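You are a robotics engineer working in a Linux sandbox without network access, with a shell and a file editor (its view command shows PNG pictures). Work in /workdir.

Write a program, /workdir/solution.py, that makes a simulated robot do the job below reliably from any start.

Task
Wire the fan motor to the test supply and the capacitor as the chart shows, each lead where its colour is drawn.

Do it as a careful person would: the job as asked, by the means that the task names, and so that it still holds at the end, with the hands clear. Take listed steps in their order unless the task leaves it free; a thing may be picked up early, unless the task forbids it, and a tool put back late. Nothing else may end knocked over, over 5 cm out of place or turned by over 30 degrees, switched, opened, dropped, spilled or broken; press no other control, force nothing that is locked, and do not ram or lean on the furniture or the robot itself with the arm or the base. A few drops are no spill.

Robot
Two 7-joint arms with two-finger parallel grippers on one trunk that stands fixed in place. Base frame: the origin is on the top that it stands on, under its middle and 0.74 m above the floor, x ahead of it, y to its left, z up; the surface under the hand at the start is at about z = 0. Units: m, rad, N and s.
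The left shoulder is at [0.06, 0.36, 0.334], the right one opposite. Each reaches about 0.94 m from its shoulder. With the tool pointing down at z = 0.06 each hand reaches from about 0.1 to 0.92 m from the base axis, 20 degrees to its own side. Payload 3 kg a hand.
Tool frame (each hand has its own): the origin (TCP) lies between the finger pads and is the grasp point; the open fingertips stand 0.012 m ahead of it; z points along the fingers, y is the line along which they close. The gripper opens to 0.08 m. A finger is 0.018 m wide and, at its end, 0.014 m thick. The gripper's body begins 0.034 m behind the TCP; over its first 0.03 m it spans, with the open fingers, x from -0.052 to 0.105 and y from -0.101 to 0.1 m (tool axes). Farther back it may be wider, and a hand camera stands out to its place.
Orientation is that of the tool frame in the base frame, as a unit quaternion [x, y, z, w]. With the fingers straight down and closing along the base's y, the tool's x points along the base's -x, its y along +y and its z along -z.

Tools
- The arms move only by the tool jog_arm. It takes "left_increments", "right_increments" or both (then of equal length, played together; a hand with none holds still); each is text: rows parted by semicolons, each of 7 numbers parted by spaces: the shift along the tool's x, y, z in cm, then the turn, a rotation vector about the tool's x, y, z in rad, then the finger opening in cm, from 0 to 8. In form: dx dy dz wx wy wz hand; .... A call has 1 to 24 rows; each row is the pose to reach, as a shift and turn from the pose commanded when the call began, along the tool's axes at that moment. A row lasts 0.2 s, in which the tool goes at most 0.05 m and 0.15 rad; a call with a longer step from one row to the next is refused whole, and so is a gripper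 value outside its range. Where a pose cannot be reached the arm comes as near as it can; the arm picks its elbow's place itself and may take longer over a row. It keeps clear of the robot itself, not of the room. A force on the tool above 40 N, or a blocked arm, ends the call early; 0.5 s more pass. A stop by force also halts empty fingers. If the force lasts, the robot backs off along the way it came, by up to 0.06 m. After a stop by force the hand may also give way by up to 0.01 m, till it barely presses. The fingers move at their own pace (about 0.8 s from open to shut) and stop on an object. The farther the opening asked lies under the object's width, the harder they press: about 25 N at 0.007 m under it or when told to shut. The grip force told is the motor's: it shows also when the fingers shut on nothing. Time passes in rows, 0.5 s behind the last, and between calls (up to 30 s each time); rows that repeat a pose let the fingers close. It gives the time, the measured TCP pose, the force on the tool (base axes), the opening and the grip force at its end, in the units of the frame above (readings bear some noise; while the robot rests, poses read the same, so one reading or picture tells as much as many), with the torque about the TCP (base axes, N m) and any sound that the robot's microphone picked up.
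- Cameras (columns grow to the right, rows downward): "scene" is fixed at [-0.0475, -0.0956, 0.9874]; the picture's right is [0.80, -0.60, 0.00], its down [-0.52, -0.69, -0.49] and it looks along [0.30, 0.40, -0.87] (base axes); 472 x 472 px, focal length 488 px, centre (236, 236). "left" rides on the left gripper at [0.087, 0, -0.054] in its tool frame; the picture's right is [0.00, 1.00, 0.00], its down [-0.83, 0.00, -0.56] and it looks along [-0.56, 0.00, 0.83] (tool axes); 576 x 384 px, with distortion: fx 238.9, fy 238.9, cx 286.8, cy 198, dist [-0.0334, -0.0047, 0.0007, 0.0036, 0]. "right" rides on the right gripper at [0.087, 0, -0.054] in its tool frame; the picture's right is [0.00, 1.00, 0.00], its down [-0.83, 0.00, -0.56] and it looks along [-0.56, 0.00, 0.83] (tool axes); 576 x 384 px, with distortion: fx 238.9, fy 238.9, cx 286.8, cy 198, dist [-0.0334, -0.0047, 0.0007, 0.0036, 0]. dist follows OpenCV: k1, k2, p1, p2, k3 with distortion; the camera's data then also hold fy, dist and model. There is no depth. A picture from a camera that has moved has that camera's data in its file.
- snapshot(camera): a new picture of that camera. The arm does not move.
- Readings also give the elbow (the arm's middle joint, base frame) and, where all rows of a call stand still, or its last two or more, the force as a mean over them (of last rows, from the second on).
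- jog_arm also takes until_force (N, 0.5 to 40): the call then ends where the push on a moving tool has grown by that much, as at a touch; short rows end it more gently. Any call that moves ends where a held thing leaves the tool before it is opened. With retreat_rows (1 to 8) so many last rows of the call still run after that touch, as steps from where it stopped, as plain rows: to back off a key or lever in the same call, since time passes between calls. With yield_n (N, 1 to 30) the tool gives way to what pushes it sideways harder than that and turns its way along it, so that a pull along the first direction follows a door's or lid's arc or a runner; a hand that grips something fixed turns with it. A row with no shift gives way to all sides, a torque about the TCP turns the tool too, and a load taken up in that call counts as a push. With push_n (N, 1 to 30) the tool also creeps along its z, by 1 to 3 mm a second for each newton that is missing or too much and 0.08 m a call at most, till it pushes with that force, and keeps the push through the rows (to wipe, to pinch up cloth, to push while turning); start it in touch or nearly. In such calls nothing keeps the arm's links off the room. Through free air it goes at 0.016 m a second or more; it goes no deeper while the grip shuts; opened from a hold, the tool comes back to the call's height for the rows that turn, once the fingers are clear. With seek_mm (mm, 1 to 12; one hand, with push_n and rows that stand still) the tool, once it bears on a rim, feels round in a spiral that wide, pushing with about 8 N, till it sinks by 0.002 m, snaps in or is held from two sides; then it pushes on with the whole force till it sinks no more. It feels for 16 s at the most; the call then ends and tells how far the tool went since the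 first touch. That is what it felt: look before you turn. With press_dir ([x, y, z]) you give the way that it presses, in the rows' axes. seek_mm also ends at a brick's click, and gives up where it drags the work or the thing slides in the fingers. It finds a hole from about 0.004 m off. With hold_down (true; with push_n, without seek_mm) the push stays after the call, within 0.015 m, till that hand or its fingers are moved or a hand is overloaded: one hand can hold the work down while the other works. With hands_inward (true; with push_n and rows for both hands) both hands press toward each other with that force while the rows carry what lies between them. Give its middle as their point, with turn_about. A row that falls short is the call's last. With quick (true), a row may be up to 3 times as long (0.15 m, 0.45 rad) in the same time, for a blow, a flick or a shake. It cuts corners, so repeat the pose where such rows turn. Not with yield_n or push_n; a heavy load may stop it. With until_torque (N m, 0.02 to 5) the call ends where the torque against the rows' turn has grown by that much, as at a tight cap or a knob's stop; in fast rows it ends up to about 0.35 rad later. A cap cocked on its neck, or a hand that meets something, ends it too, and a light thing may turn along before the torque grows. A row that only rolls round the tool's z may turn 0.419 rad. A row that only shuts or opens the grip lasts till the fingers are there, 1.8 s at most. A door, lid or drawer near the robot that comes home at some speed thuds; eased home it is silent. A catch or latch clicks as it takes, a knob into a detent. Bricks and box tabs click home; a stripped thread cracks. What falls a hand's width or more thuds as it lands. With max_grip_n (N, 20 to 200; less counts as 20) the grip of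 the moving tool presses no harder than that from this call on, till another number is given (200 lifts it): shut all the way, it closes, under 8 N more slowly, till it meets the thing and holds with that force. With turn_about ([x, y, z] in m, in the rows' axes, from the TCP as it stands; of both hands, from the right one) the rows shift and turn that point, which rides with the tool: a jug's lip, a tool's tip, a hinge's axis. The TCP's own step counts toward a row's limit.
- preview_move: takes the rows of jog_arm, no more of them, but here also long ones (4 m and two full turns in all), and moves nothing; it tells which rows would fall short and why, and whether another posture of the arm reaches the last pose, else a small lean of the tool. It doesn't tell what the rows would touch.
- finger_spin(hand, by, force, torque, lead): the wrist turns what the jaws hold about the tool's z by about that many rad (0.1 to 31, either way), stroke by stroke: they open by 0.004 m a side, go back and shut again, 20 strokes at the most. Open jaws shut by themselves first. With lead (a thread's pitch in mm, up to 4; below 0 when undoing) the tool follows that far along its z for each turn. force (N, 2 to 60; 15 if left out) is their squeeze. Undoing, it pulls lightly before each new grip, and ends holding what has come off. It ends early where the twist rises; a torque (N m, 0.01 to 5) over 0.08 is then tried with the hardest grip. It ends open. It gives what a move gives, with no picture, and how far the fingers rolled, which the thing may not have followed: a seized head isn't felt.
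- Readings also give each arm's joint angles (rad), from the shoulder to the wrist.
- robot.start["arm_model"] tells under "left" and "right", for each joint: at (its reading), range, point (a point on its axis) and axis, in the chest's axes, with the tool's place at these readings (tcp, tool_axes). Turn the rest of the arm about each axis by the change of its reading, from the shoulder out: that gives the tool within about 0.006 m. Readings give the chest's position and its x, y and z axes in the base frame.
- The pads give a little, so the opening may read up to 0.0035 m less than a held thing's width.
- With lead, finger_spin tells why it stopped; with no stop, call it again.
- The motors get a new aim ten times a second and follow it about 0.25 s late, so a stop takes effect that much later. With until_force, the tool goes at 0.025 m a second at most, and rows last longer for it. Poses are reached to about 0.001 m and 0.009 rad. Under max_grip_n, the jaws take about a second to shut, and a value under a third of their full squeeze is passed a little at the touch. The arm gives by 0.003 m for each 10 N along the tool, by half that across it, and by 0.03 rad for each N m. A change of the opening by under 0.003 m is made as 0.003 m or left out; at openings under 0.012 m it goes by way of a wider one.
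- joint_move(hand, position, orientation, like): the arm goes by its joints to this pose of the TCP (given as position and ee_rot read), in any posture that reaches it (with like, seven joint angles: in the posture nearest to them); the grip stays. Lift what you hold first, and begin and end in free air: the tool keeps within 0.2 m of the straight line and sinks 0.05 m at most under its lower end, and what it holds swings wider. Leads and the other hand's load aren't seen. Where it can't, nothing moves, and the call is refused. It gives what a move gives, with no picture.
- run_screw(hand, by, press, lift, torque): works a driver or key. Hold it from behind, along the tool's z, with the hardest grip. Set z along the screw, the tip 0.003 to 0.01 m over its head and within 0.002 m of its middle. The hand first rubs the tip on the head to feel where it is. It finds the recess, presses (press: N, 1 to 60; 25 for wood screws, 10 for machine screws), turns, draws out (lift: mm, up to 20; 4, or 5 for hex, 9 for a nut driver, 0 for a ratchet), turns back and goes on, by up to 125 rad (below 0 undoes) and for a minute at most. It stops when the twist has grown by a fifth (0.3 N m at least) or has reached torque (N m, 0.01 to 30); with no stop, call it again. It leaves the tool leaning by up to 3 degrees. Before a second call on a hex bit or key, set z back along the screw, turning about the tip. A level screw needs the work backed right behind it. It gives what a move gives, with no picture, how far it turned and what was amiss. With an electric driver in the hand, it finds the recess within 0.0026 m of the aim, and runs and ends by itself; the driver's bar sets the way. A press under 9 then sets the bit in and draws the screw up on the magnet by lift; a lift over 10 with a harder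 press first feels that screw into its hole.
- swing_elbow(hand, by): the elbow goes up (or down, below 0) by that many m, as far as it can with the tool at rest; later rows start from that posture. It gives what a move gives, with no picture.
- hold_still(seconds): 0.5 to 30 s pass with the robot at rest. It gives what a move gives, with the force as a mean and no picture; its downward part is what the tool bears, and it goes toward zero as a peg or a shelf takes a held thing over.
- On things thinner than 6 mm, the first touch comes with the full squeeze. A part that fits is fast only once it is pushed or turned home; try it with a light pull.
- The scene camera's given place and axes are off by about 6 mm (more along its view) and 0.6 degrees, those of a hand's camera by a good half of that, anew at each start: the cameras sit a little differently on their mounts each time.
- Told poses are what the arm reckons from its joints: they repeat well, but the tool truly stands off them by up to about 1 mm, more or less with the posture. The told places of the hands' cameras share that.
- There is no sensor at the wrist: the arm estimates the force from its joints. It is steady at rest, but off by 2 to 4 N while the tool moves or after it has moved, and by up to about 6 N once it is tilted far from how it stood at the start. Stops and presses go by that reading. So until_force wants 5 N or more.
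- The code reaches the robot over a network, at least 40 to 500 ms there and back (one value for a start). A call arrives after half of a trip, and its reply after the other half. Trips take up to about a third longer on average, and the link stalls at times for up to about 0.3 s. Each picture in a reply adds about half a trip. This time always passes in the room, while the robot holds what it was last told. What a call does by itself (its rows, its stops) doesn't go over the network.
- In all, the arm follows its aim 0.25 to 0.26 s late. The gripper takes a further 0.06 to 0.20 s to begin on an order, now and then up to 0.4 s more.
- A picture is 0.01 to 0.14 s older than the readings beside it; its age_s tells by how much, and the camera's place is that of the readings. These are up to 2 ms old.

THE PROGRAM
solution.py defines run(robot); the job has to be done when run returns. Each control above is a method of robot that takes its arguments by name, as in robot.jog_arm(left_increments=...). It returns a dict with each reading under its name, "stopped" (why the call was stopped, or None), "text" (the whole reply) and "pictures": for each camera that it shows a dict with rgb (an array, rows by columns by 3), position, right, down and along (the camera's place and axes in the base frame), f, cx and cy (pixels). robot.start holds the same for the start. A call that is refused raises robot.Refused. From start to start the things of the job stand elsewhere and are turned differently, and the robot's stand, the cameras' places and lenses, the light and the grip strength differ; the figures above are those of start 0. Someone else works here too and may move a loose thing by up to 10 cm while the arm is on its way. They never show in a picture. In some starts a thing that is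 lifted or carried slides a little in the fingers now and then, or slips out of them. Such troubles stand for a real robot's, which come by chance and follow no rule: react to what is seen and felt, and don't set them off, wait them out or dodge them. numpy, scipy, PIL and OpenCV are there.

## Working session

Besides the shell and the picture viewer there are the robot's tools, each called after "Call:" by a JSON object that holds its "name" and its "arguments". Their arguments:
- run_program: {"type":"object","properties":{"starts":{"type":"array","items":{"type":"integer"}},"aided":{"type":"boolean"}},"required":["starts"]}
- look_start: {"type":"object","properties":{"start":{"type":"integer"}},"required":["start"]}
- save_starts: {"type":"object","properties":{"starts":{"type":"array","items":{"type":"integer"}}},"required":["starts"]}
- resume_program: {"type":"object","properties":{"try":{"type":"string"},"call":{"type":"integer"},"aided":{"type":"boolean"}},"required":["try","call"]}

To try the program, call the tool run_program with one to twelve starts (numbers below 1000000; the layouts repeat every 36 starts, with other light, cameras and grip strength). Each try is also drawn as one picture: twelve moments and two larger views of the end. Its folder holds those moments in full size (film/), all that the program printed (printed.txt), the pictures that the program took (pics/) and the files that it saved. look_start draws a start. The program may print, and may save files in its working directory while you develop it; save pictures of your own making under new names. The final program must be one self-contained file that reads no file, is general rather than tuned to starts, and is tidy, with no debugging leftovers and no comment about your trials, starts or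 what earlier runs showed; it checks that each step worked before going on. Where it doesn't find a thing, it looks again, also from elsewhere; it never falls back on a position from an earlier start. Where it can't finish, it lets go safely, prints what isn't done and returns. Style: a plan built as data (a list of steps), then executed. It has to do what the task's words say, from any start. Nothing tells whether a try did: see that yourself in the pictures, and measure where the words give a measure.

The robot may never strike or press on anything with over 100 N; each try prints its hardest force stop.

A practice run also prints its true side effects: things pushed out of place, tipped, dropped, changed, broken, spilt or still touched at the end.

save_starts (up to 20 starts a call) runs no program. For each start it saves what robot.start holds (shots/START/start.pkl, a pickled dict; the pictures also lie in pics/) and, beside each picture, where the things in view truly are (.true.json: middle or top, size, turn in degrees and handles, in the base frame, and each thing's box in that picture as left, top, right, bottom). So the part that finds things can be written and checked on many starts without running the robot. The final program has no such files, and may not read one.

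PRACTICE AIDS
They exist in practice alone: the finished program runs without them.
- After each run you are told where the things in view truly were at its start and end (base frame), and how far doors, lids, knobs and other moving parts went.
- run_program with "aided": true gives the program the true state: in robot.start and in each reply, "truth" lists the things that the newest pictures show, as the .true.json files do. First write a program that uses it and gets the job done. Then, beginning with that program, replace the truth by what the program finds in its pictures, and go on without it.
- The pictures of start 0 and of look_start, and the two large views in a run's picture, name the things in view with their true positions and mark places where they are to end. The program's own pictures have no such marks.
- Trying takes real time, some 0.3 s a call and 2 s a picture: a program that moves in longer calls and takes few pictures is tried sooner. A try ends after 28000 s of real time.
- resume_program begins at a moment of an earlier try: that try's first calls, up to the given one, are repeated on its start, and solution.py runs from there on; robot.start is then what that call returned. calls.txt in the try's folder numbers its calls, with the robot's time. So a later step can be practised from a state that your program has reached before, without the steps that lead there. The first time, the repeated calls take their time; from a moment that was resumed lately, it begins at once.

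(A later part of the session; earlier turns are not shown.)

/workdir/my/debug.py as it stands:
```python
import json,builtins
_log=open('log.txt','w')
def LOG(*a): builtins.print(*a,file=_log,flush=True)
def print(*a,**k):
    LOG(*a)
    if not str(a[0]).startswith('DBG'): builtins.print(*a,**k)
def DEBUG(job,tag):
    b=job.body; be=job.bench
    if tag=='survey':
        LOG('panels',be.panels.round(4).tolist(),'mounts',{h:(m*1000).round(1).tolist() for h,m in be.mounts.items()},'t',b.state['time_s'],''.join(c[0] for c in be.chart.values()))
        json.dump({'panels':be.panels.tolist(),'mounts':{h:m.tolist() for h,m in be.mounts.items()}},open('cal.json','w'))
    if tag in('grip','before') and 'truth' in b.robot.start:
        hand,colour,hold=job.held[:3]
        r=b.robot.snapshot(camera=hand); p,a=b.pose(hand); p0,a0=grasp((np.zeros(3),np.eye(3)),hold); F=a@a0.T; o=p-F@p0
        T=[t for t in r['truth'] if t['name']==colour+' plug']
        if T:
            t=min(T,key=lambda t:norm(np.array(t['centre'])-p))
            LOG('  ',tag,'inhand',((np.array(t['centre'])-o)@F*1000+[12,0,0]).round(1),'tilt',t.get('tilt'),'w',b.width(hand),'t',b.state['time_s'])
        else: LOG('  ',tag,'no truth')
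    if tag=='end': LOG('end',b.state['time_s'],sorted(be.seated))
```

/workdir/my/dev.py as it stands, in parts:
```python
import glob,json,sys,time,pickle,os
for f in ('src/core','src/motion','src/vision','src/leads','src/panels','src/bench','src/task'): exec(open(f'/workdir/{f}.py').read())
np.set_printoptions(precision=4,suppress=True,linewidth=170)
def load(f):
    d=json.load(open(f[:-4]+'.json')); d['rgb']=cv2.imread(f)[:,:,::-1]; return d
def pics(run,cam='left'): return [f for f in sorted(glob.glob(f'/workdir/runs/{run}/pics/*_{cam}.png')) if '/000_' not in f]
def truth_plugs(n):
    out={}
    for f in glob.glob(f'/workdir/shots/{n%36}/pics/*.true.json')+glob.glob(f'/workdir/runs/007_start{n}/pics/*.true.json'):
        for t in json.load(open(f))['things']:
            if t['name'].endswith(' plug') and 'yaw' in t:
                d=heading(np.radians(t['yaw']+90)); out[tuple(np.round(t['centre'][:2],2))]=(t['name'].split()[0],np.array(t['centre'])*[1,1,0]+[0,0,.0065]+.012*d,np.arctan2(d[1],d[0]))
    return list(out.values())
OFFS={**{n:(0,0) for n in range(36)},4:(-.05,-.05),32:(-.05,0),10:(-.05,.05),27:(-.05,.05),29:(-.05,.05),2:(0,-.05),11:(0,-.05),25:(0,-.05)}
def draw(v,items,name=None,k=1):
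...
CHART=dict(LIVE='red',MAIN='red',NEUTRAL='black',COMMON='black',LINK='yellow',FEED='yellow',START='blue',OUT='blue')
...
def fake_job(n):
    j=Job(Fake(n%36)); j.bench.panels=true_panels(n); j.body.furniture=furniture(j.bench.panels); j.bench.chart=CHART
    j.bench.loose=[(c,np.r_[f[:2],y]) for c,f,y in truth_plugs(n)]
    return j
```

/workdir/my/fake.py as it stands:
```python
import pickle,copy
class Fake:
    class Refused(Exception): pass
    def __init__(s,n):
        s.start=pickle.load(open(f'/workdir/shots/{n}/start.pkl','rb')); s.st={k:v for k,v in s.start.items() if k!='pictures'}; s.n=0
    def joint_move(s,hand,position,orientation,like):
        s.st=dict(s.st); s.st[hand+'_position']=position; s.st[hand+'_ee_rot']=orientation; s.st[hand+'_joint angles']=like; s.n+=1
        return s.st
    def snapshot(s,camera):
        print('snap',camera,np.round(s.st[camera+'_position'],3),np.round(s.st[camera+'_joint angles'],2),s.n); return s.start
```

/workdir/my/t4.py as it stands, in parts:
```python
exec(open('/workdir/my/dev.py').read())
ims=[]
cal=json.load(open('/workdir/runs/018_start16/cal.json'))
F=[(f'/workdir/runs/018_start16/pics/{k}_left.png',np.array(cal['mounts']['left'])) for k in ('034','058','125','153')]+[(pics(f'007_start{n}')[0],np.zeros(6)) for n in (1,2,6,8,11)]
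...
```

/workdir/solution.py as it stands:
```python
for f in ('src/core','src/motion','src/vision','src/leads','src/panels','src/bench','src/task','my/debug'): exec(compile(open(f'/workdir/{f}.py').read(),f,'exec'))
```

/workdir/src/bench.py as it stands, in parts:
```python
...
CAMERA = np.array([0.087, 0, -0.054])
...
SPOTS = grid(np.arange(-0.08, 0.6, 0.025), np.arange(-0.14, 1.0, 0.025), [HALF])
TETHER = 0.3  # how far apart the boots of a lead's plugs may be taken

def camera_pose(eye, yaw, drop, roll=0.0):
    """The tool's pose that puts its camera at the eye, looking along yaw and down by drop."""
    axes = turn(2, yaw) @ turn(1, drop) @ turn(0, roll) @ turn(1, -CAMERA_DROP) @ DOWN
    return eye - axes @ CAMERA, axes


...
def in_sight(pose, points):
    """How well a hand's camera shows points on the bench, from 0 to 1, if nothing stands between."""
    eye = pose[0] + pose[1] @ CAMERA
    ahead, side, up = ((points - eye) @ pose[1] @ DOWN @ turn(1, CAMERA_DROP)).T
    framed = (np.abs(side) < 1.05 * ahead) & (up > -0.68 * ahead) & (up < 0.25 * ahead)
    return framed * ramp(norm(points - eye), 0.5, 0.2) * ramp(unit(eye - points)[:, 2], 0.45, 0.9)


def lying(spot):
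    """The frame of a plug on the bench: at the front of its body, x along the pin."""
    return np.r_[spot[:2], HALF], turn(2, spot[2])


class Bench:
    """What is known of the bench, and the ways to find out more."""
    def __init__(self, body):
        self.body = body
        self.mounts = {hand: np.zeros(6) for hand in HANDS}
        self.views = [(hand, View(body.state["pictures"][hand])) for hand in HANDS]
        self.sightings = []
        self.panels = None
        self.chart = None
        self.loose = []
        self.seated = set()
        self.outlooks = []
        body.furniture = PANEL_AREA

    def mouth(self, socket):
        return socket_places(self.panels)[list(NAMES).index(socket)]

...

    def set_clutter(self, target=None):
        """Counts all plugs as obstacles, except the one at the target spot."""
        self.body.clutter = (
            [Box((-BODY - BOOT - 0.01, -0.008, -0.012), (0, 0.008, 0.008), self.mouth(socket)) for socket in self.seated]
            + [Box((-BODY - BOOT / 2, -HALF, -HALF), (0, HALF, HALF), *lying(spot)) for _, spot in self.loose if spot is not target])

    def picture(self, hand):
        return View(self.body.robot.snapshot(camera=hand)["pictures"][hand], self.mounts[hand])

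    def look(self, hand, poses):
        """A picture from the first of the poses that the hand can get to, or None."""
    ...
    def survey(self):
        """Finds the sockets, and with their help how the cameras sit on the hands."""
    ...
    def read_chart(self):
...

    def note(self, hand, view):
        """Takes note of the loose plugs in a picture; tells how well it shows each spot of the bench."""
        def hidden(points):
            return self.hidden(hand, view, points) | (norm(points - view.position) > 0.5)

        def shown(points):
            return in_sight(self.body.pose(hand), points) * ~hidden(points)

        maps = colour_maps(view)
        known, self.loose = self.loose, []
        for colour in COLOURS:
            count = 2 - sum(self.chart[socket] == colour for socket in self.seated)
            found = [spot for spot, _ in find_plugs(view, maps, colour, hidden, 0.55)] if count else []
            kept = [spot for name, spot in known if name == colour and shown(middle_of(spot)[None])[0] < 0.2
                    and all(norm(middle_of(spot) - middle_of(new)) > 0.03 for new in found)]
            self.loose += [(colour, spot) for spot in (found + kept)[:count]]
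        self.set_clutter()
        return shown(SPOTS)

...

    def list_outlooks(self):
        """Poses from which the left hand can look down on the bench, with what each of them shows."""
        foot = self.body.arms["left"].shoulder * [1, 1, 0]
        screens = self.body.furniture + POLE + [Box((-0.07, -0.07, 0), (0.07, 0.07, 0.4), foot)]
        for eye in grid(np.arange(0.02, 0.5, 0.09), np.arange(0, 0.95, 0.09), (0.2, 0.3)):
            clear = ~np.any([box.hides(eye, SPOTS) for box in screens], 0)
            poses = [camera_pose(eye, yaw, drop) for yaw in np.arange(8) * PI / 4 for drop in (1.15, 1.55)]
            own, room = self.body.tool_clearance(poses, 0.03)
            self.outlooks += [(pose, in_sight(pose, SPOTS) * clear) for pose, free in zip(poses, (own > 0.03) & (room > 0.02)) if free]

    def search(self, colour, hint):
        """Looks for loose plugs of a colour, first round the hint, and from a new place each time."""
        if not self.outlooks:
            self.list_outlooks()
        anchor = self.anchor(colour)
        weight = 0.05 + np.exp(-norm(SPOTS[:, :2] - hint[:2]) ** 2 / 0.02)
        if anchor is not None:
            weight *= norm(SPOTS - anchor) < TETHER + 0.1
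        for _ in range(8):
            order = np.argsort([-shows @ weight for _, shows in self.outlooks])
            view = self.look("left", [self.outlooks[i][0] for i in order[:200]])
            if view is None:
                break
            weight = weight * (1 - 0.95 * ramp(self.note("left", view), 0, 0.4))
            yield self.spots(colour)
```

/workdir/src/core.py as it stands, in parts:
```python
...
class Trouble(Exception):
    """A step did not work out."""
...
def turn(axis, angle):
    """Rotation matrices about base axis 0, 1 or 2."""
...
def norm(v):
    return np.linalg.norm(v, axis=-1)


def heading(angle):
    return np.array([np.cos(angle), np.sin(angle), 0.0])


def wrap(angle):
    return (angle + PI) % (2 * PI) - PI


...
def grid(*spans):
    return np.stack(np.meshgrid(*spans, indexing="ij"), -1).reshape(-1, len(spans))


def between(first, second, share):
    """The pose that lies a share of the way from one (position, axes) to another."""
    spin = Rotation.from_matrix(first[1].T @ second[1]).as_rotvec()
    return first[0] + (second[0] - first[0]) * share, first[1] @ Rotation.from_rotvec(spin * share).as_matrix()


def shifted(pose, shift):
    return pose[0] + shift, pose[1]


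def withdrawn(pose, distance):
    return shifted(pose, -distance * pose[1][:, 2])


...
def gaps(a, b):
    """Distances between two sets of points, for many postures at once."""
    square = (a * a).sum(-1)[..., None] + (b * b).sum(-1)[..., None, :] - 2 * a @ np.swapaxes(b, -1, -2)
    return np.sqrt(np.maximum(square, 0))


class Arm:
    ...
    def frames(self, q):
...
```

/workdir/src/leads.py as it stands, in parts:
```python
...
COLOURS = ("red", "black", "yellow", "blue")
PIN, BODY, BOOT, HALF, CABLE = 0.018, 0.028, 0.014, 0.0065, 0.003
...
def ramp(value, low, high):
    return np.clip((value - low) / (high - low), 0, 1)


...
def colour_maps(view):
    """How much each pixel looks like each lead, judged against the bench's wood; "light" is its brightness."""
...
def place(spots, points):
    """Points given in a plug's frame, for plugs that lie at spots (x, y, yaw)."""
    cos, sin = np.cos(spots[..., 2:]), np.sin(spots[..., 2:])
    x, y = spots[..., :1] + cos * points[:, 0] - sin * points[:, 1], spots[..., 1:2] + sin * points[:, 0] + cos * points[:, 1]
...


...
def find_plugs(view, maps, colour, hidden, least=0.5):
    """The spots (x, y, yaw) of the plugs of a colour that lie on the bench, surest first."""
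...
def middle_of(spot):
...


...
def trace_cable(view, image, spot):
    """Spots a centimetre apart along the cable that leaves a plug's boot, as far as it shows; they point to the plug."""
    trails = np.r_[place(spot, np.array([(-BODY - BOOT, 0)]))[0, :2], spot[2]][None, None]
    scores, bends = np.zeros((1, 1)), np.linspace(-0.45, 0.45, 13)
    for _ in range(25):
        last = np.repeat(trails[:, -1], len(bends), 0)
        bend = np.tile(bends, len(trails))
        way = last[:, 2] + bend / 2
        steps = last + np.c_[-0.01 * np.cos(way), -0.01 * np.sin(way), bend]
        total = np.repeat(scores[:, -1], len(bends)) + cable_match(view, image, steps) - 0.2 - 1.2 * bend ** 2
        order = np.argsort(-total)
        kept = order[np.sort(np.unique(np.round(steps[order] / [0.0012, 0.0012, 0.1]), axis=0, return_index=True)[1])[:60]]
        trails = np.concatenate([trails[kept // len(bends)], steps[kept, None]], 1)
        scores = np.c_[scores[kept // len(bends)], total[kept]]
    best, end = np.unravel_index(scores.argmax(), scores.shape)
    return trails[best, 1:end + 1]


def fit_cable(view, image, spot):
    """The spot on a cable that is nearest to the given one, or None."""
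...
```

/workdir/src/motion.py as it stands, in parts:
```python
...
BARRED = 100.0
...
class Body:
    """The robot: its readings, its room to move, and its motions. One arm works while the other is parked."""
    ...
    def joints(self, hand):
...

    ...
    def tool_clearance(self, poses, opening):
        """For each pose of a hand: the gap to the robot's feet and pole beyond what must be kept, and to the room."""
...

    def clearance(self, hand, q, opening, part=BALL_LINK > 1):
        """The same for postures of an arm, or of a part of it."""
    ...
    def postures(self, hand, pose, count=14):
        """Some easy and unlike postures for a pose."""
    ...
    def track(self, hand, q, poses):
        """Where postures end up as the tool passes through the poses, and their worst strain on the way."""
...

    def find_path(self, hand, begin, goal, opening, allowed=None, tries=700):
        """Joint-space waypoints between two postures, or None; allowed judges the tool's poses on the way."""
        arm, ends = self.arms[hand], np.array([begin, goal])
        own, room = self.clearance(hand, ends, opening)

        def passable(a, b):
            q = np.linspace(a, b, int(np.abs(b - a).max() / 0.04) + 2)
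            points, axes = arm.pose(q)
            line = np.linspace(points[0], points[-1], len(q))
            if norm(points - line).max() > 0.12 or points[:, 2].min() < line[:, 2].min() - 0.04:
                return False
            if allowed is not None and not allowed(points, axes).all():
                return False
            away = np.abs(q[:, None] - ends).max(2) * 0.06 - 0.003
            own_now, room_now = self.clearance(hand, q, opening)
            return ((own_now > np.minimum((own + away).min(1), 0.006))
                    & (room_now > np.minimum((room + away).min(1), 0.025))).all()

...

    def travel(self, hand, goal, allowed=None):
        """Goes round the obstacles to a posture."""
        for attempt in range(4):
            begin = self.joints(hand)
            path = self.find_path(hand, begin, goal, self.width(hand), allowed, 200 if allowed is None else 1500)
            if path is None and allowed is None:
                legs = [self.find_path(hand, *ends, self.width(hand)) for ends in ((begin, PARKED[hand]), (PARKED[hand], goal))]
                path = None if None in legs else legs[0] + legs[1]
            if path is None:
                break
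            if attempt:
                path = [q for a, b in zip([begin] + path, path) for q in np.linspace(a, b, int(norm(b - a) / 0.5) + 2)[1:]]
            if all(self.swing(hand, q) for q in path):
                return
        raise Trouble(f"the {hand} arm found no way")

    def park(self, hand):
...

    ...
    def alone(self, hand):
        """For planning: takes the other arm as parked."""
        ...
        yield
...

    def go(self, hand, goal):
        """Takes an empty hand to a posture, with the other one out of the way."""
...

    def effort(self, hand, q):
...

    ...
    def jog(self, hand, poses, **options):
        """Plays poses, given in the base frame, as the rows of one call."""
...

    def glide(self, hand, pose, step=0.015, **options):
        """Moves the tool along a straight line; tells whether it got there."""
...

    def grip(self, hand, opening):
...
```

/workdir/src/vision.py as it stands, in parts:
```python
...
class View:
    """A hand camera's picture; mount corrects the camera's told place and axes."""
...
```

View /workdir/my/z.png

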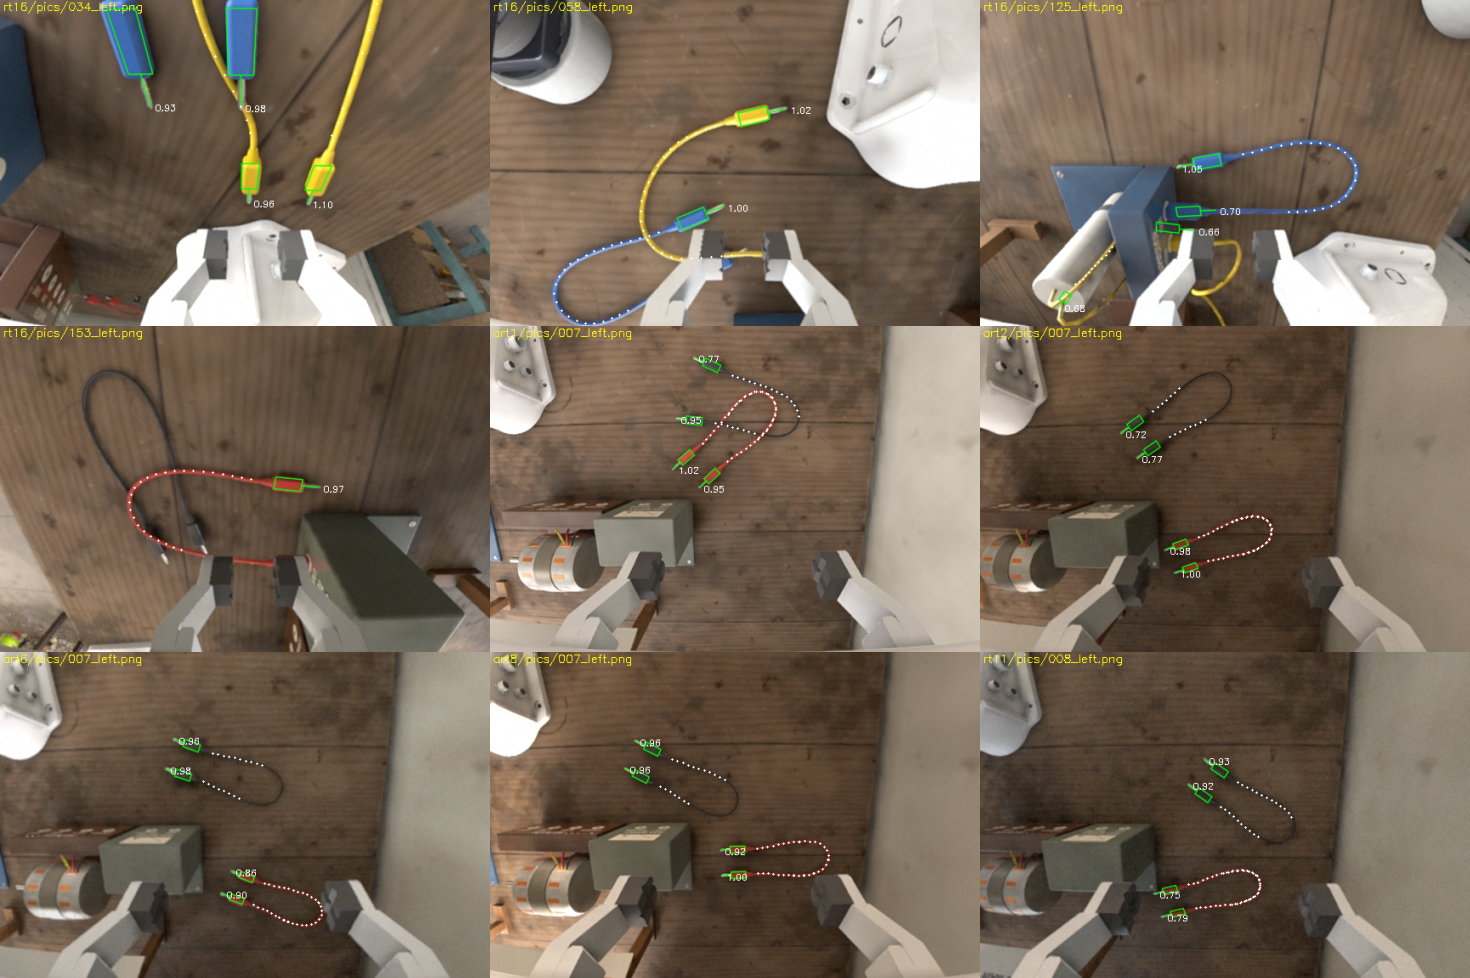

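```bash
cd /workdir && cat > my/t5.py <<'E'
exec(open('/workdir/my/dev.py').read())
src=open('/workdir/src/leads.py').read()
for pen,bp in ((.2,1.2),(.1,.8),(.07,.5)):
  exec(src.replace('range(25)','range(36)').replace('- 0.2 - 1.2 *',f'- {pen} - {bp} *'))
  o=[]
  for n in (1,2,5,6,8,11):
    f=pics(f'007_start{n}')[0]
    v=View(load(f)); M=colour_maps(v)
    for c in ('red','black'):
        S=[s for s,sc in find_plugs(v,M,c,lambda p:np.zeros(len(p),bool),.63)[:2]]
        if len(S)<2: continue
        for a,b in ((0,1),(1,0)):
            T=trace_cable(v,M[c],S[a]); boot=place(S[b],np.array([(-BODY-BOOT,0)]))[0,:2]
            d=norm(T[:,:2]-boot); k=d.argmin(); o.append(f'{c[0]}{len(T)}:{k+1}+{d[k]*100:.1f}')
  print(pen,' '.join(o))
f='/workdir/runs/018_start16/pics/153_left.png'; v=View(load(f),np.array(json.load(open('/workdir/runs/018_start16/cal.json'))['mounts']['left'])); M=colour_maps(v)
print(find_plugs(v,M,'black',lambda p:np.zeros(len(p),bool),.2))
E
OMP_NUM_THREADS=1 python my/t5.py
```

```text
0.2 r36:33+0.3 r36:33+0.3 b8:1+8.4 b15:1+8.6 r36:33+0.2 r36:33+0.2 b8:1+5.3 b7:1+5.3 r36:33+0.3 r36:33+0.3 b4:1+5.3 b17:1+5.3 r36:33+0.1 r36:33+0.1 b8:1+5.3 b9:1+5.4 r36:33+0.1 r36:33+0.1 b11:1+5.4 b7:1+5.4 r36:33+0.4 r36:33+0.4 b13:1+5.5 b10:1+5.4
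0.1 r36:33+0.3 r36:33+0.3 b12:1+8.4 b16:1+8.6 r36:33+0.2 r36:33+0.2 b36:33+0.3 b15:1+5.3 r36:33+0.3 r36:33+0.4 b7:1+5.3 b17:1+5.3 r36:33+0.0 r36:33+0.0 b10:1+5.3 b11:1+5.4 r36:33+0.1 r36:33+0.1 b13:1+5.4 b10:1+5.4 r36:33+0.4 r36:33+0.3 b16:1+5.5 b36:34+0.4
0.07 r36:33+0.3 r36:33+0.3 b13:1+8.4 b16:1+8.6 r36:33+0.2 r36:33+0.2 b36:33+0.2 b36:33+0.3 r36:33+0.3 r36:33+0.4 b36:33+0.4 b17:1+5.3 r36:33+0.1 r36:33+0.0 b10:1+5.3 b15:1+5.4 r36:33+0.1 r36:33+0.0 b13:1+5.4 b15:1+5.4 r36:33+0.4 r36:33+0.3 b36:34+0.5 b36:33+0.5
[(array([0.1461, 0.6612, 5.0042]), np.float32(0.50532544)), (array([0.2938, 0.4958, 1.8854]), np.float32(0.5014184)), (array([0.0958, 0.6481, 5.0114]), np.float32(0.45140755)), (array([0.2679, 0.5474, 5.3669]), np.float32(0.41847652)), (array([0.3783, 0.6908, 6.2273]), np.float32(0.3916548)), (array([0.3372, 0.6923, 3.0935]), np.float32(0.26311684)), (array([0.4913, 0.6272, 4.6721]), np.float32(0.2594838)), (array([0.1655, 0.5607, 4.7833]), np.float32(0.2449643)), (array([0.5136, 0.5456, 1.8026]), np.float32(0.22941574))]
```

```bash
cd /workdir && python - <<'E'
s=open('/workdir/src/leads.py').read()
s=s.replace("- 0.2 - 1.2 * bend ** 2","- 0.09 - 0.6 * bend ** 2").replace("for _ in range(25):","for _ in range(28):")
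open('/workdir/src/leads.py','w').write(s)

s=open('/workdir/src/motion.py').read()
s=s.replace('''    def find_path(self, hand, begin, goal, opening, allowed=None, tries=700):
        """Joint-space waypoints between two postures, or None; allowed judges the tool's poses on the way."""
        arm, ends = self.arms[hand], np.array([begin, goal])
        own, room = self.clearance(hand, ends, opening)
''','''    def find_path(self, hand, begin, goal, opening, leeway=None, tries=700):
        """Joint-space waypoints between two postures, or None; leeway tells how far the tool's poses are within bounds."""
        arm, ends = self.arms[hand], np.array([begin, goal])
        own, room = self.clearance(hand, ends, opening)
        spare = leeway and leeway(*arm.pose(ends))
''')
s=s.replace('''            if allowed is not None and not allowed(points, axes).all():
                return False
            away = np.abs(q[:, None] - ends).max(2) * 0.06 - 0.003
''','''            away = np.abs(q[:, None] - ends).max(2) * 0.06 - 0.003
            if leeway and (leeway(points, axes) < np.minimum((spare + away).min(1), 0.01)).any():
                return False
''')
s=s.replace("def travel(self, hand, goal, allowed=None):","def travel(self, hand, goal, leeway=None):").replace("self.width(hand), allowed, 200 if allowed is None else 1500)","self.width(hand), leeway, 1500 if leeway else 200)").replace("path is None and allowed is None","path is None and not leeway")
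open('/workdir/src/motion.py','w').write(s)

s=open('/workdir/src/bench.py').read()
s=s.replace('''

def camera_pose(''','''
# A loose plug: its spot (x, y, yaw), spots along its cable, and how often a lead had been taken when it was seen.
Plug = namedtuple("Plug", "colour spot cable seen")


def camera_pose(''',1)
s=s.replace('''        self.loose = []
        self.seated = set()''','''        self.loose = []
        self.taken = 0
        self.seated = set()''')
s=s.replace('''    def set_clutter(self, target=None):
        """Counts all plugs as obstacles, except the one at the target spot."""''','''    def plugs(self, colour):
        return [plug for plug in self.loose if plug.colour == colour]

    def due(self, colour):
        """How many plugs of a colour must still lie loose."""
        return 2 - sum(self.chart[socket] == colour for socket in self.seated)

    def set_clutter(self, target=None):
        """Counts all plugs but the target as obstacles."""''')
s=s.replace('''            + [Box((-BODY - BOOT / 2, -HALF, -HALF), (0, HALF, HALF), *lying(spot)) for _, spot in self.loose if spot is not target])''','''            + [Box((-BODY - BOOT / 2, -HALF, -HALF), (0, HALF, HALF), *lying(plug.spot)) for plug in self.loose if plug is not target])''')
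a=s.index("    def note(self"); b=s.index("    def list_outlooks")
s=s[:a]+'''    def note(self, hand, view, least=0.55):
        """Takes note of the loose plugs in a picture; tells how well it shows each spot of the bench."""
        def hidden(points):
            return self.hidden(hand, view, points) | (norm(points - view.position) > 0.5)

        def shown(points):
            return in_sight(self.body.pose(hand), points) * ~hidden(points)

        maps, loose = colour_maps(view), []
        for colour in filter(self.due, COLOURS):
            known = self.plugs(colour)
            for spot, _ in find_plugs(view, maps, colour, hidden, least)[:self.due(colour)]:
                cable = trace_cable(view, maps[colour], spot)
                for same in [plug for plug in known if norm(middle_of(plug.spot) - middle_of(spot)) < 0.02]:
                    known = [plug for plug in known if plug is not same]
                    if same.seen == self.taken and len(same.cable) > len(cable) + 2:
                        cable = same.cable
                loose.append(Plug(colour, spot, cable, self.taken))
            known = [plug for plug in known if shown(middle_of(plug.spot)[None])[0] < 0.2]
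            loose += known[:self.due(colour) - sum(plug.colour == colour for plug in loose)]
        self.loose = loose
        self.set_clutter()
        return shown(SPOTS)

'''+s[b:]
a=s.index("    def search(self")
s=s[:a]+'''    def search(self, colour):
        """The loose plugs of a colour as they lie now. Looks where they most likely are, from a new place each time."""
        def fresh():
            return [plug for plug in self.plugs(colour) if plug.seen == self.taken]

        if not self.outlooks:
            self.list_outlooks()
        anchor = self.anchor(colour)
        ends = [self.mouth(socket) * [1, 1.5, 1] - 0.22 * EY for socket in NAMES[PANEL != 1] if self.chart[socket] == colour]
        hints = np.array([plug.spot[:2] for plug in self.plugs(colour)] + [end[:2] for end in ends])
        weight = 0.03 + np.exp(-gaps(SPOTS[:, :2], hints) ** 2 / 0.02).sum(1)
        if anchor is not None:
            weight *= norm(SPOTS - anchor) < TETHER + 0.1
        outlooks = self.outlooks
        for count in range(10):
            if len(fresh()) >= (self.due(colour) if count < 2 else 1):
                break
            outlooks = sorted(outlooks, key=lambda outlook: -outlook[1] @ weight)
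            view = self.look("left", [pose for pose, _ in outlooks])
            if view is None:
                break
            outlooks = [outlook for outlook in outlooks if norm(outlook[0][0] + outlook[0][1] @ CAMERA - view.position) > 0.04]
            weight = weight * (1 - 0.9 * ramp(self.note("left", view, 0.55 if count < 3 else 0.43), 0, 0.4))
        if not fresh():
            raise Trouble(f"no loose {colour} plug was found")
        return fresh()
'''
open('/workdir/src/bench.py','w').write(s)
E
cat > src/plan.py <<'E'


# ---------------------------------------------------------------- planning

# A way to hold a lead: with the camera over the cable (flip 0) or over the pin (flip 1), the fingers leaning toward the
# pin by pitch, so far back from the plug's front, their tips reaching so far below its axis. A hold on the cable has a
# site: its spot (x, y, yaw) in the plug's frame.
Hold = namedtuple("Hold", "flip pitch back dip site", defaults=[None])
# A way to take or set a plug: the tool's poses on the way in, postures for the first of them, and their costs.
Way = namedtuple("Way", "hand hold plug poses postures costs")

PLUG_HOLDS = [Hold(flip, np.radians(pitch), back, 0.004)
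              for flip, pitches in ((0, (10, 18, 25, 31)), (1, (0, 6, 12, 20, 35)))
              for pitch in pitches for back in (0.012, 0.016, 0.02)]
MOVE_HOLDS = [Hold(flip, np.radians(pitch), 0.015, 0.004)
              for flip, pitches in ((0, (-40, -20, 0, 25)), (1, (-25, 0, 20, 40))) for pitch in pitches]
CABLE_HOLDS = [Hold(flip, np.radians(pitch), 0.0, 0.0058) for flip in (0, 1) for pitch in (0, 15, -15)]
OPEN, AJAR = 0.026, 0.02
HOVER = 0.06
STAGES = grid(np.arange(0.02, 0.45, 0.025), np.arange(-0.04, 0.92, 0.025), np.arange(12) * PI / 6)
STAGE_OUTLINE = np.array([(PIN, 0), (-BODY / 2, 0), (-BODY - BOOT, 0), (-0.08, 0)])


def grasp(frame, hold):
    """The tool's pose that holds a plug."""
    origin, axes = frame
    if hold.site:
        origin, axes = origin + axes @ [*hold.site[:2], 0], axes @ turn(2, hold.site[2])
    rise = 0.012 * np.cos(hold.pitch) + 0.009 * abs(np.sin(hold.pitch)) - hold.dip
    return (origin + axes @ [-hold.back - rise * np.tan(hold.pitch), 0, rise],
            axes @ turn(1, -hold.pitch) @ DOWN @ turn(2, PI * hold.flip))


def held_frame(pose, hold):
    """The frame of a plug that the tool holds."""
    position, axes = grasp((np.zeros(3), np.eye(3)), hold)
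    return pose[0] - pose[1] @ axes.T @ position, pose[1] @ axes.T


def tightness(own, room):
    """A cost for small gaps between the tool and the robot or the room."""
    return 2 * np.exp(-own.clip(0) / 0.008) + 2 * np.exp(-room.clip(0) / 0.004) + BARRED * ((own < 0) | (room < 0.0005))


class Planner:
    """Finds routes: pairs of a way to take a plug and a way to set it, with a path between them."""

    def __init__(self, body, bench):
        self.body, self.bench = body, bench
        self.doubt = 0.0

    def way(self, hand, hold, plug, poses, cost):
        with self.body.alone(hand):
            q = self.body.postures(hand, poses[0])
            if not len(q):
                return []
            steps = [between(a, b, share) for a, b in zip(poses, poses[1:]) for share in (0.34, 0.67, 1)]
            costs = self.body.track(hand, q, steps)[1] + cost + (hand == "right") + self.doubt * self.body.random.random()
        return [Way(hand, hold, plug, poses, q[costs < BARRED], costs[costs < BARRED])] if costs.min() < BARRED else []

    def ways_to_socket(self, socket):
        """The best ways to push a plug into a socket, a few for each kind of hold."""
        self.bench.set_clutter()
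        options = [(hold, roll, gap) for hold in PLUG_HOLDS for roll in np.radians(np.arange(-40, 41, 10)) for gap in (0.003, 0.008)]
        paths = []
        for hold, roll, gap in options:
            home = grasp((self.bench.mouth(socket), turn(0, roll)), hold)
            before = shifted(home, -(PIN + gap) * EX)
            paths.append([shifted(before, 0.035 * EZ), before, home])
        costs = tightness(*self.body.tool_clearance(sum(paths, []), AJAR)).reshape(-1, 3).max(1)
        costs += [0.5 * abs(roll) + 0.3 * (gap < 0.005) + 30 * abs(hold.back - 0.016) for hold, roll, gap in options]
        ways, tried = [], set()
        for i in np.argsort(costs)[:(costs < BARRED).sum()]:
            hold, roll, _ = options[i]
            for hand in HANDS:
                if (hand, hold[:2], roll) not in tried and sum((way.hand, way.hold[:2]) == (hand, hold[:2]) for way in ways) < 2:
                    tried.add((hand, hold[:2], roll))
                    ways += self.way(hand, hold, None, paths[i], costs[i])
        return ways

    def snag(self, plug, hold):
        """A cost for cables that lie where the fingers come down."""
        origin, axes = grasp(lying(plug.spot), hold._replace(pitch=0))
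        cost = 0
        for lead in self.bench.loose:
            local = np.abs((lead.cable[:, :2] - origin[:2]) @ axes[:2, :2])
            aside = local[:, 1] > (0.008 if lead.colour == plug.colour else -1)
            cost += 3 * (aside & (local[:, 0] < 0.015) & (local[:, 1] < OPEN / 2 + 0.016)).any()
        return cost

    def ways_to_plug(self, plug, grips):
        """The ways to take a plug off the bench, or to lay it there, with the given pairs of hand and hold."""
        ways = []
        for hand, hold in grips:
            pose = grasp(lying(plug.spot), hold)
            paths = [[withdrawn(pose, HOVER), pose], [shifted(pose, HOVER * EZ), pose]]
            poses = [between(*path, share) for path in paths for share in (0, 0.5, 1)]
            costs = tightness(*self.body.tool_clearance(poses, OPEN)).reshape(2, 3).max(1)
            if costs.min() < BARRED:
                ways += self.way(hand, hold, plug, paths[costs.argmin()], costs.min() + self.snag(plug, hold))
        return ways

    def ways_to_move(self, plug):
        """The ways to take a plug that is only to be laid elsewhere: by its body, or by the cable near it."""
        self.bench.set_clutter(plug)
        ways = self.ways_to_plug(plug, [(hand, hold) for hand in HANDS for hold in MOVE_HOLDS])
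        self.bench.set_clutter()
        sites = 0
        for count, spot in list(enumerate(plug.cable))[1:-1:2]:
            site = (*(spot - plug.spot)[:2] @ turn(2, plug.spot[2])[:2, :2], spot[2] - plug.spot[2])
            found = self.ways_to_plug(plug, [(hand, hold._replace(site=site)) for hand in HANDS for hold in CABLE_HOLDS])
            ways += [way._replace(costs=way.costs + 2.5 + 0.2 * count + 2 * abs(way.hold.pitch)) for way in found]
            sites += bool(found)
            if sites == 3:
                break
        return sorted(ways, key=lambda way: way.costs.min())

    def leeway(self, colour, hold, ceiling=0.26):
        """Bounds for the tool while it carries a plug: low, the plug clear of the room, and slack in the lead."""
        origin, axes = held_frame((np.zeros(3), np.eye(3)), hold)
        ends = np.array([origin + axes[:, 0] * x for x in (PIN, 0, -BODY - BOOT)])
        anchor = self.bench.anchor(colour)

        def spare(positions, frames):
            points = positions[:, None] + ends @ np.swapaxes(frames, 1, 2)
            slack = TETHER - norm(points[:, 2] - (points[:, 2] if anchor is None else anchor))
            return np.min([self.body.room(points, 0.0), ceiling - positions[:, 2], 0.1 * (-0.3 - frames[:, 2, 2]), slack], 0)
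        return spare

    def route(self, takes, puts, count=6):
        """The best way to take a plug and way to set it that can be joined, each with one posture, or None."""
        body, pairs = self.body, []
        for take in takes:
            for put in puts:
                if (take.hand, take.hold) == (put.hand, put.hold):
                    costs = ((take.costs + 0.1 * body.effort(take.hand, take.postures))[:, None] + put.costs
                             + 0.7 * norm(take.postures[:, None] - put.postures))
                    for i, j in zip(*np.unravel_index(costs.argsort(None)[:2], costs.shape)):
                        pairs.append((costs[i, j], take._replace(postures=take.postures[i]), put._replace(postures=put.postures[j])))
        for cost, take, put in sorted(pairs, key=lambda pair: pair[0])[:count]:
            self.bench.set_clutter(take.plug)
            with body.alone(take.hand):
                path = body.find_path(take.hand, take.postures, put.postures, 0.013, self.leeway(take.plug.colour, take.hold), 250)
            print("DBG   route", take.plug.colour, take.plug.spot.round(3), take.hand, take.hold.flip, round(np.degrees(take.hold.pitch)), take.hold.back, take.hold.site and np.round(take.hold.site, 2), "cost", round(cost, 1), "path", path and len(path))
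            if path:
                return take, put
        return None

    def route_to_socket(self, plugs, socket, puts):
        """Of a lead's two plugs it favours the one that leaves the other on the open side of the socket."""
        takes = []
        for plug in plugs:
            self.bench.set_clutter(plug)
            outward = np.sign(self.bench.mouth(socket)[1] - self.bench.panels[1, 1]) * heading(plug.spot[2] + PI / 2)[:2]
            inside = any((mate.spot - plug.spot)[:2] @ outward < 0 for mate in plugs)
            takes += [way._replace(costs=way.costs + 4 * inside) for way in self.ways_to_plug(plug, {put[:2] for put in puts})]
        return self.route(takes, puts)

    def stages(self, plug, puts):
        """Open spots to which a plug can be moved and from which it can be taken to its socket, the nearest first."""
        body, bench = self.body, self.bench
        bench.set_clutter(plug)
        outline = place(STAGES, STAGE_OUTLINE)
        strewn = np.vstack([np.zeros((1, 3))] + [np.vstack([lead.cable, middle_of(lead.spot)]) for lead in bench.loose
                                                 if lead.colour != plug.colour])
        free = np.min([body.room(outline, 0.0, -1.0), gaps(outline[..., :2], strewn[:, :2])[:, :3].min((1, 2)),
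                       norm(outline - body.arms["left"].shoulder * [1, 1, 0]).min(1) - 0.12, outline[..., 0].min(1) + 0.03], 0)
        shift = norm(STAGES[:, :2] - plug.spot[:2])
        costs = 12 * shift + 0.8 * np.abs(wrap(STAGES[:, 2] - plug.spot[2])) + 5 * np.exp(-free.clip(0) / 0.025)
        costs += self.doubt * body.random.random(len(STAGES)) + BARRED * (shift < 0.03)
        anchor = bench.anchor(plug.colour)
        if anchor is not None:
            costs += BARRED * (np.abs(norm(outline[:, 2] - anchor) - 0.16) > 0.1)
        tried, holds = [], {put.hold for put in puts}
        for spot in STAGES[np.argsort(costs)[:min((costs < BARRED).sum(), 1500)]]:
            if any(norm(spot[:2] - old[:2]) < 0.06 and abs(wrap(spot[2] - old[2])) < 0.6 for old in tried):
                continue
            bench.set_clutter(plug)
            own, room = body.tool_clearance([grasp(lying(spot), hold) for hold in holds], 2 * OPEN)
            if np.minimum(own - 0.02, room - 0.01).max() > 0:
                tried.append(spot)
                yield plug._replace(spot=spot, cable=plug.cable[:0])

    def route_to_stage(self, takes, puts):
        """A route that lays a plug where it can be taken for one of the ways to its socket."""
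        for plug in {id(take.plug): take.plug for take in takes}.values():
            chosen = [take for take in takes if take.plug is plug][:8]
            for _, stage in zip(range(12), self.stages(plug, puts)):
                lays = self.ways_to_plug(stage, {take[:2] for take in chosen})
                if lays and self.route(self.ways_to_plug(stage, {put[:2] for put in puts}), puts, 2):
                    route = self.route(chosen, lays, 3)
                    if route:
                        return route
        return None
E
cat > src/task.py <<'E'


# ---------------------------------------------------------------- the job

class Job:
    def __init__(self, robot):
        self.body = Body(robot)
        self.bench = Bench(self.body)
        self.planner = Planner(self.body, self.bench)
        self.held = None

    def aim(self, way):
        """Looks at what is to be taken from close by; gives the pose that takes it."""
        bench, hold, (colour, spot, _, _) = self.bench, way.hold, way.plug
        view = bench.picture(way.hand)
        bench.note(way.hand, view)
        if hold.site:
            expected = np.r_[place(spot, np.array([hold.site]))[0, :2], spot[2] + hold.site[2]]
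            found = fit_cable(view, colour_maps(view)[colour], expected)
        else:
            plug = min(bench.plugs(colour), key=lambda seen: norm(seen.spot[:2] - spot[:2]), default=None)
            bench.set_clutter(plug)
            expected, found = spot, plug and plug.spot
        if found is None or norm(found[:2] - expected[:2]) > 0.02 or abs(wrap(found[2] - expected[2])) > 0.4:
            bench.loose = [plug for plug in bench.loose if plug is not way.plug]
            raise Trouble(f"the {colour} lead is not where it was")
        print("DBG aim", ((found - expected) * [1000, 1000, 57]).round(1))
        return grasp(lying(found), hold._replace(site=None))

    def take(self, way):
        """Takes a plug or its cable off the bench."""
        body, bench, hand, colour = self.body, self.bench, way.hand, way.plug.colour
        bench.set_clutter()
        body.go(hand, way.postures)
        body.grip(hand, OPEN)
        pose = self.aim(way)
        above = shifted(pose, 0.35 * (way.poses[0][0] - way.poses[1][0]))
        own, room = body.tool_clearance([above, pose], OPEN)
        if min(own.min(), room.min()) < -0.002:
            raise Trouble(f"there is no room to take the {colour} lead")
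        bench.taken += 1
        if not (body.glide(hand, above) and body.glide(hand, pose, 0.005, until_force=12)):
            print("DBG down", ((body.pose(hand)[0] - pose[0]) * 1000).round(1), body.state["text"][-300:])
            body.glide(hand, way.poses[0])
            raise Trouble(f"the fingers did not get down to the {colour} lead")
        body.grip(hand, 0)
        self.held = way
        DEBUG(self, "grip")
        self.check_grip()
        body.glide(hand, way.poses[0])
        self.check_grip()

    def holding(self):
        width = self.body.width(self.held.hand)
        return 0.001 < width < 0.007 if self.held.hold.site else 0.0105 < width < 0.0145

    def check_grip(self):
        if not self.holding():
            raise Trouble(f"the fingers do not hold the {self.held.plug.colour} lead ({self.body.width(self.held.hand)})")

    def carry(self, way):
        self.body.travel(way.hand, way.postures, self.planner.leeway(self.held.plug.colour, way.hold))
        self.check_grip()

    def release(self, away):
        hand = self.held.hand
        self.body.grip(hand, AJAR)
        self.held = None
        self.body.glide(hand, away)

    def lay(self, way):
        """Lays what is held on the bench, and looks how it came to lie."""
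        self.carry(way)
        self.body.glide(way.hand, between(*way.poses, 0.7))
        self.body.glide(way.hand, between(*way.poses, 0.98), 0.005, until_force=8)
        self.bench.loose = [way.plug if plug is self.held.plug else plug for plug in self.bench.loose]
        self.release(way.poses[0])
        self.bench.note(way.hand, self.bench.picture(way.hand))

    def push_in(self, socket, way):
        body, hand = self.body, way.hand
        self.carry(way)
        gate, before, home = way.poses
        if not (body.glide(hand, before, 0.005, until_force=12) or body.glide(hand, before, until_force=12)):
            print("DBG before", ((body.pose(hand)[0] - before[0]) * 1000).round(1), body.state["text"][-300:])
            body.glide(hand, gate)
            raise Trouble(f"the hand did not get before {socket}")
        DEBUG(self, "before")
        reply = body.jog(hand, [body.pose(hand)] * 3, push_n=30, seek_mm=4, press_dir=(EX @ body.pose(hand)[1]).tolist())
        print("DBG push", socket, ((body.pose(hand)[0] - home[0]) * 1000).round(1), "snap" in reply["text"], (reply["stopped"] or "")[28:90])
        if "snap" not in reply["text"]:
            body.glide(hand, before, 0.005)
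            body.glide(hand, gate)
            raise Trouble(f"the plug did not snap into {socket}")
        self.release(shifted(body.pose(hand), gate[0] - before[0] - 0.008 * EX))
        self.bench.seated.add(socket)

    def let_go(self, puts):
        """Lays down what the hand still holds, in the open if it can."""
        body, held = self.body, self.held
        if held is None:
            return
        if self.holding() and puts:
            origin, axes = held_frame(body.pose(held.hand), held.hold)
            plug = held.plug._replace(spot=np.r_[origin[:2], np.arctan2(axes[1, 0], axes[0, 0])])
            route = self.planner.route_to_stage([held._replace(plug=plug, postures=body.joints(held.hand)[None], costs=np.zeros(1))], puts)
            if route:
                try:
                    return self.lay(route[1])
                except Trouble as why:
                    print(why)
        pose = body.pose(held.hand)
        self.release(withdrawn(pose, np.clip(0.07 - pose[0][2], 0, HOVER)))

    def plug_in(self, socket):
        """Seats a plug of the charted colour; one that lies awkwardly is first moved into the open."""
        bench, planner = self.bench, self.planner
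        planner.doubt = 0.0
        for _ in range(8):
            puts = []
            try:
                plugs = bench.search(bench.chart[socket])
                puts = planner.ways_to_socket(socket)
                route = planner.route_to_socket(plugs, socket, puts)
                if route:
                    print("DBG direct", socket, self.body.state["time_s"])
                    self.take(route[0])
                    return self.push_in(socket, route[1])
                takes = sorted((way for plug in plugs for way in planner.ways_to_move(plug)), key=lambda way: way.costs.min())
                route = puts and planner.route_to_stage(takes, puts)
                if not route:
                    print("no way", socket, len(puts), len(takes), [(plug.spot.round(3).tolist(), len(plug.cable)) for plug in plugs])
                    break
                print("DBG move", socket, route[1].plug.spot.round(3), self.body.state["time_s"])
                self.take(route[0])
                self.lay(route[1])
            except Trouble as why:
                print(why)
                self.let_go(puts)
            planner.doubt += 0.5
        print(f"no plug is in {socket}")


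def run(robot):
    job = Job(robot)
    job.bench.survey()
    job.bench.read_chart()
    DEBUG(job, "survey")
    for socket in ("FEED", "LINK", "OUT", "START", "NEUTRAL", "COMMON", "LIVE", "MAIN"):
        job.plug_in(socket)
    for hand in HANDS:
        job.body.park(hand)
    DEBUG(job, "end")
E
sed -i "s#'src/bench','src/task'#'src/bench','src/plan','src/task'#" solution.py my/dev.py
python - <<'E'
s=open('/workdir/my/debug.py').read()
s=s.replace("hand,colour,hold=job.held[:3]","hand,colour,hold=job.held.hand,job.held.plug.colour,job.held.hold")
open('/workdir/my/debug.py','w').write(s)
s=open('/workdir/my/dev.py').read()
s=s.replace("j.bench.loose=[(c,np.r_[f[:2],y]) for c,f,y in truth_plugs(n)]","j.bench.loose=[Plug(c,np.r_[f[:2],y],np.array([np.r_[(f-heading(y)*(.052+.01*k))[:2],y] for k in range(12)]),0) for c,f,y in truth_plugs(n)]")
open('/workdir/my/dev.py','w').write(s)
E
cat > my/t2.py <<'E'
exec(open('/workdir/my/dev.py').read())
for n in map(int,sys.argv[1:]):
    j=fake_job(n); b=j.body; pl=j.planner; b.park('right'); out=[]; t=time.time()
    P=print; print=lambda *a:None
    for sock in ("FEED", "LINK", "OUT", "START", "NEUTRAL", "COMMON", "LIVE", "MAIN"):
        c=CHART[sock]; S=j.bench.plugs(c)
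        if not S: out.append('?'); j.bench.seated.add(sock); continue
        puts=pl.ways_to_socket(sock)
        r=pl.route_to_socket(S,sock,puts); tag=''
        if not r and puts:
            takes=sorted((w for p in S for w in pl.ways_to_move(p)),key=lambda w:w.costs.min()); r=pl.route_to_stage(takes,puts); tag=('c' if r[0].hold.site else 'm')+f'{norm(r[0].plug.spot[:2]-r[1].plug.spot[:2])*100:.0f}' if r else f'--{len(takes)}'
        if r: sp=r[0].plug; out.append(f"{r[0].hand[0]}{r[0].hold.flip}/{np.degrees(r[0].hold.pitch):.0f}{tag}")
        else: out.append(tag or 'NOPUT'); sp=S[0]
        j.bench.loose=[p for p in j.bench.loose if p is not sp]; j.bench.seated.add(sock)
    print=P
    print(f'{n:2} {str(OFFS[n]):14}',' '.join(f'{o:9}' for o in out),round(time.time()-t),flush=True)
E
(OMP_NUM_THREADS=1 python my/t2.py $(seq 0 17) > /tmp/a.txt 2>&1 &  OMP_NUM_THREADS=1 python my/t2.py $(seq 18 35) > /tmp/b.txt 2>&1; wait); cat /tmp/a.txt /tmp/b.txt
```

```text
 0 (0, 0)         l0/-20m7  --0       l1/15c9   --2       ?         ?         l1/35     l0/10     12
 1 (0, 0)         l0/18     l0/18     l0/10     l1/20m14  l1/35     l1/20     l1/35     l0/10     18
 2 (0, -0.05)     --0       ?         l0/10     l0/25m4   l1/35     l0/10     l1/35     ?         9
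 3 (0, 0)         ?         ?         l0/10     l0/25m12  l1/35     l1/20     l1/20     l1/20     14
 4 (-0.05, -0.05) l1/-15c13 ?         l1/6      NOPUT     ?         ?         l1/20     NOPUT     6
 5 (0, 0)         ?         ?         l0/10     l1/20m13  l1/35     l1/20     l1/35     l0/18     17
 6 (0, 0)         r1/20     r0/25m10  l0/10     l1/6      l1/35     l1/15c4   l1/20     l0/10     19
 7 (0, 0)         l0/-20m4  --0       l0/10     l1/20m3   ?         ?         ?         ?         7
 8 (0, 0)         r0/31     l0/0m4    l0/10     --46      l1/35     --0       l1/20     l0/10     36
 9 (0, 0)         ?         ?         ?         ?         ?         ?         l1/35     l0/10     3
10 (-0.05, 0.05)  NOPUT     l0/10     r0/10     NOPUT     ?         ?         l1/35     ?         4
11 (0, -0.05)     l0/0m5    --1       l1/20     r1/0      ?         ?         l1/35     l0/10     9
12 (0, 0)         r1/20     l0/10     l0/10     --42      ?         ?         l1/35     l0/10     21
13 (0, 0)         ?         ?         l0/10     l1/20m7   l1/35     l1/20     l1/35     l1/15c4   19
14 (0, 0)         ?         ?         l0/10     --45      l1/35     l1/20     l1/20     l0/18     20
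15 (0, 0)         l0/10     l0/-20m4  l0/10     --44      l1/35     ?         ?         ?         21
16 (0, 0)         l0/10     l0/10     l0/10     --30      l1/35     l1/20     l1/35     l0/10     18
17 (0, 0)         l0/10     r0/25m11  l1/20     ?         l1/35     l1/20     l1/35     l0/10     18
18 (0, 0)         l0/10     --35      l0/10     --44      l1/35     l0/10     l1/35     l0/10     35
19 (0, 0)         r1/35     l1/0c8    l0/10     l1/0m3    l1/20     l1/20     l1/20     l0/10     25
20 (0, 0)         l0/15c6   ?         ?         ?         l1/35     l1/20     l1/20     l0/10     8
21 (0, 0)         ?         ?         l0/10     --35      l1/35     l1/20     l1/35     l0/18     18
22 (0, 0)         ?         ?         l0/10     l1/20m18  ?         ?         l1/35     ?         10
23 (0, 0)         r1/12     l1/20m13  l0/18     --44      ?         ?         l1/20     l0/10     26
24 (0, 0)         r1/20     l0/0m10   r1/35     --46      ?         ?         l1/20     l1/20     22
25 (0, -0.05)     ?         ?         ?         ?         l1/20     l1/15c6   l1/35     l0/10     5
26 (0, 0)         l0/10     l1/0c5    l0/10     l1/0c7    l1/35     ?         l1/20     l1/20     15
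27 (-0.05, 0.05)  NOPUT     --6       r1/12     NOPUT     l1/35     l1/20     l1/35     l1/15c7   19
28 (0, 0)         r1/20     --4       l0/10     --44      l1/35     l1/20     l1/35     l0/25     23
29 (-0.05, 0.05)  NOPUT     --1       r0/10     ?         l1/35     l1/20     l1/35     l0/10     16
30 (0, 0)         r1/20     --46      l0/10     --48      l1/35     ?         l1/35     l0/10     34
31 (0, 0)         l0/10     l1/0c4    l1/20     l1/15c12  ?         ?         l1/35     l0/18     19
32 (-0.05, 0)     l1/0c23   NOPUT     r1/6      ?         l1/35     l1/20     l1/35     l0/10     9
33 (0, 0)         ?         ?         l0/10     l0/0m7    l1/35     l1/20     l1/0c5    l1/15c7   9
34 (0, 0)         ?         ?         l0/10     l1/20m17  l1/35     l1/15c8   l0/31     l0/18     17
35 (0, 0)         l1/40m3   l1/0c8    l0/10     --46      l1/20     l0/10     l1/20     l0/10     26
```

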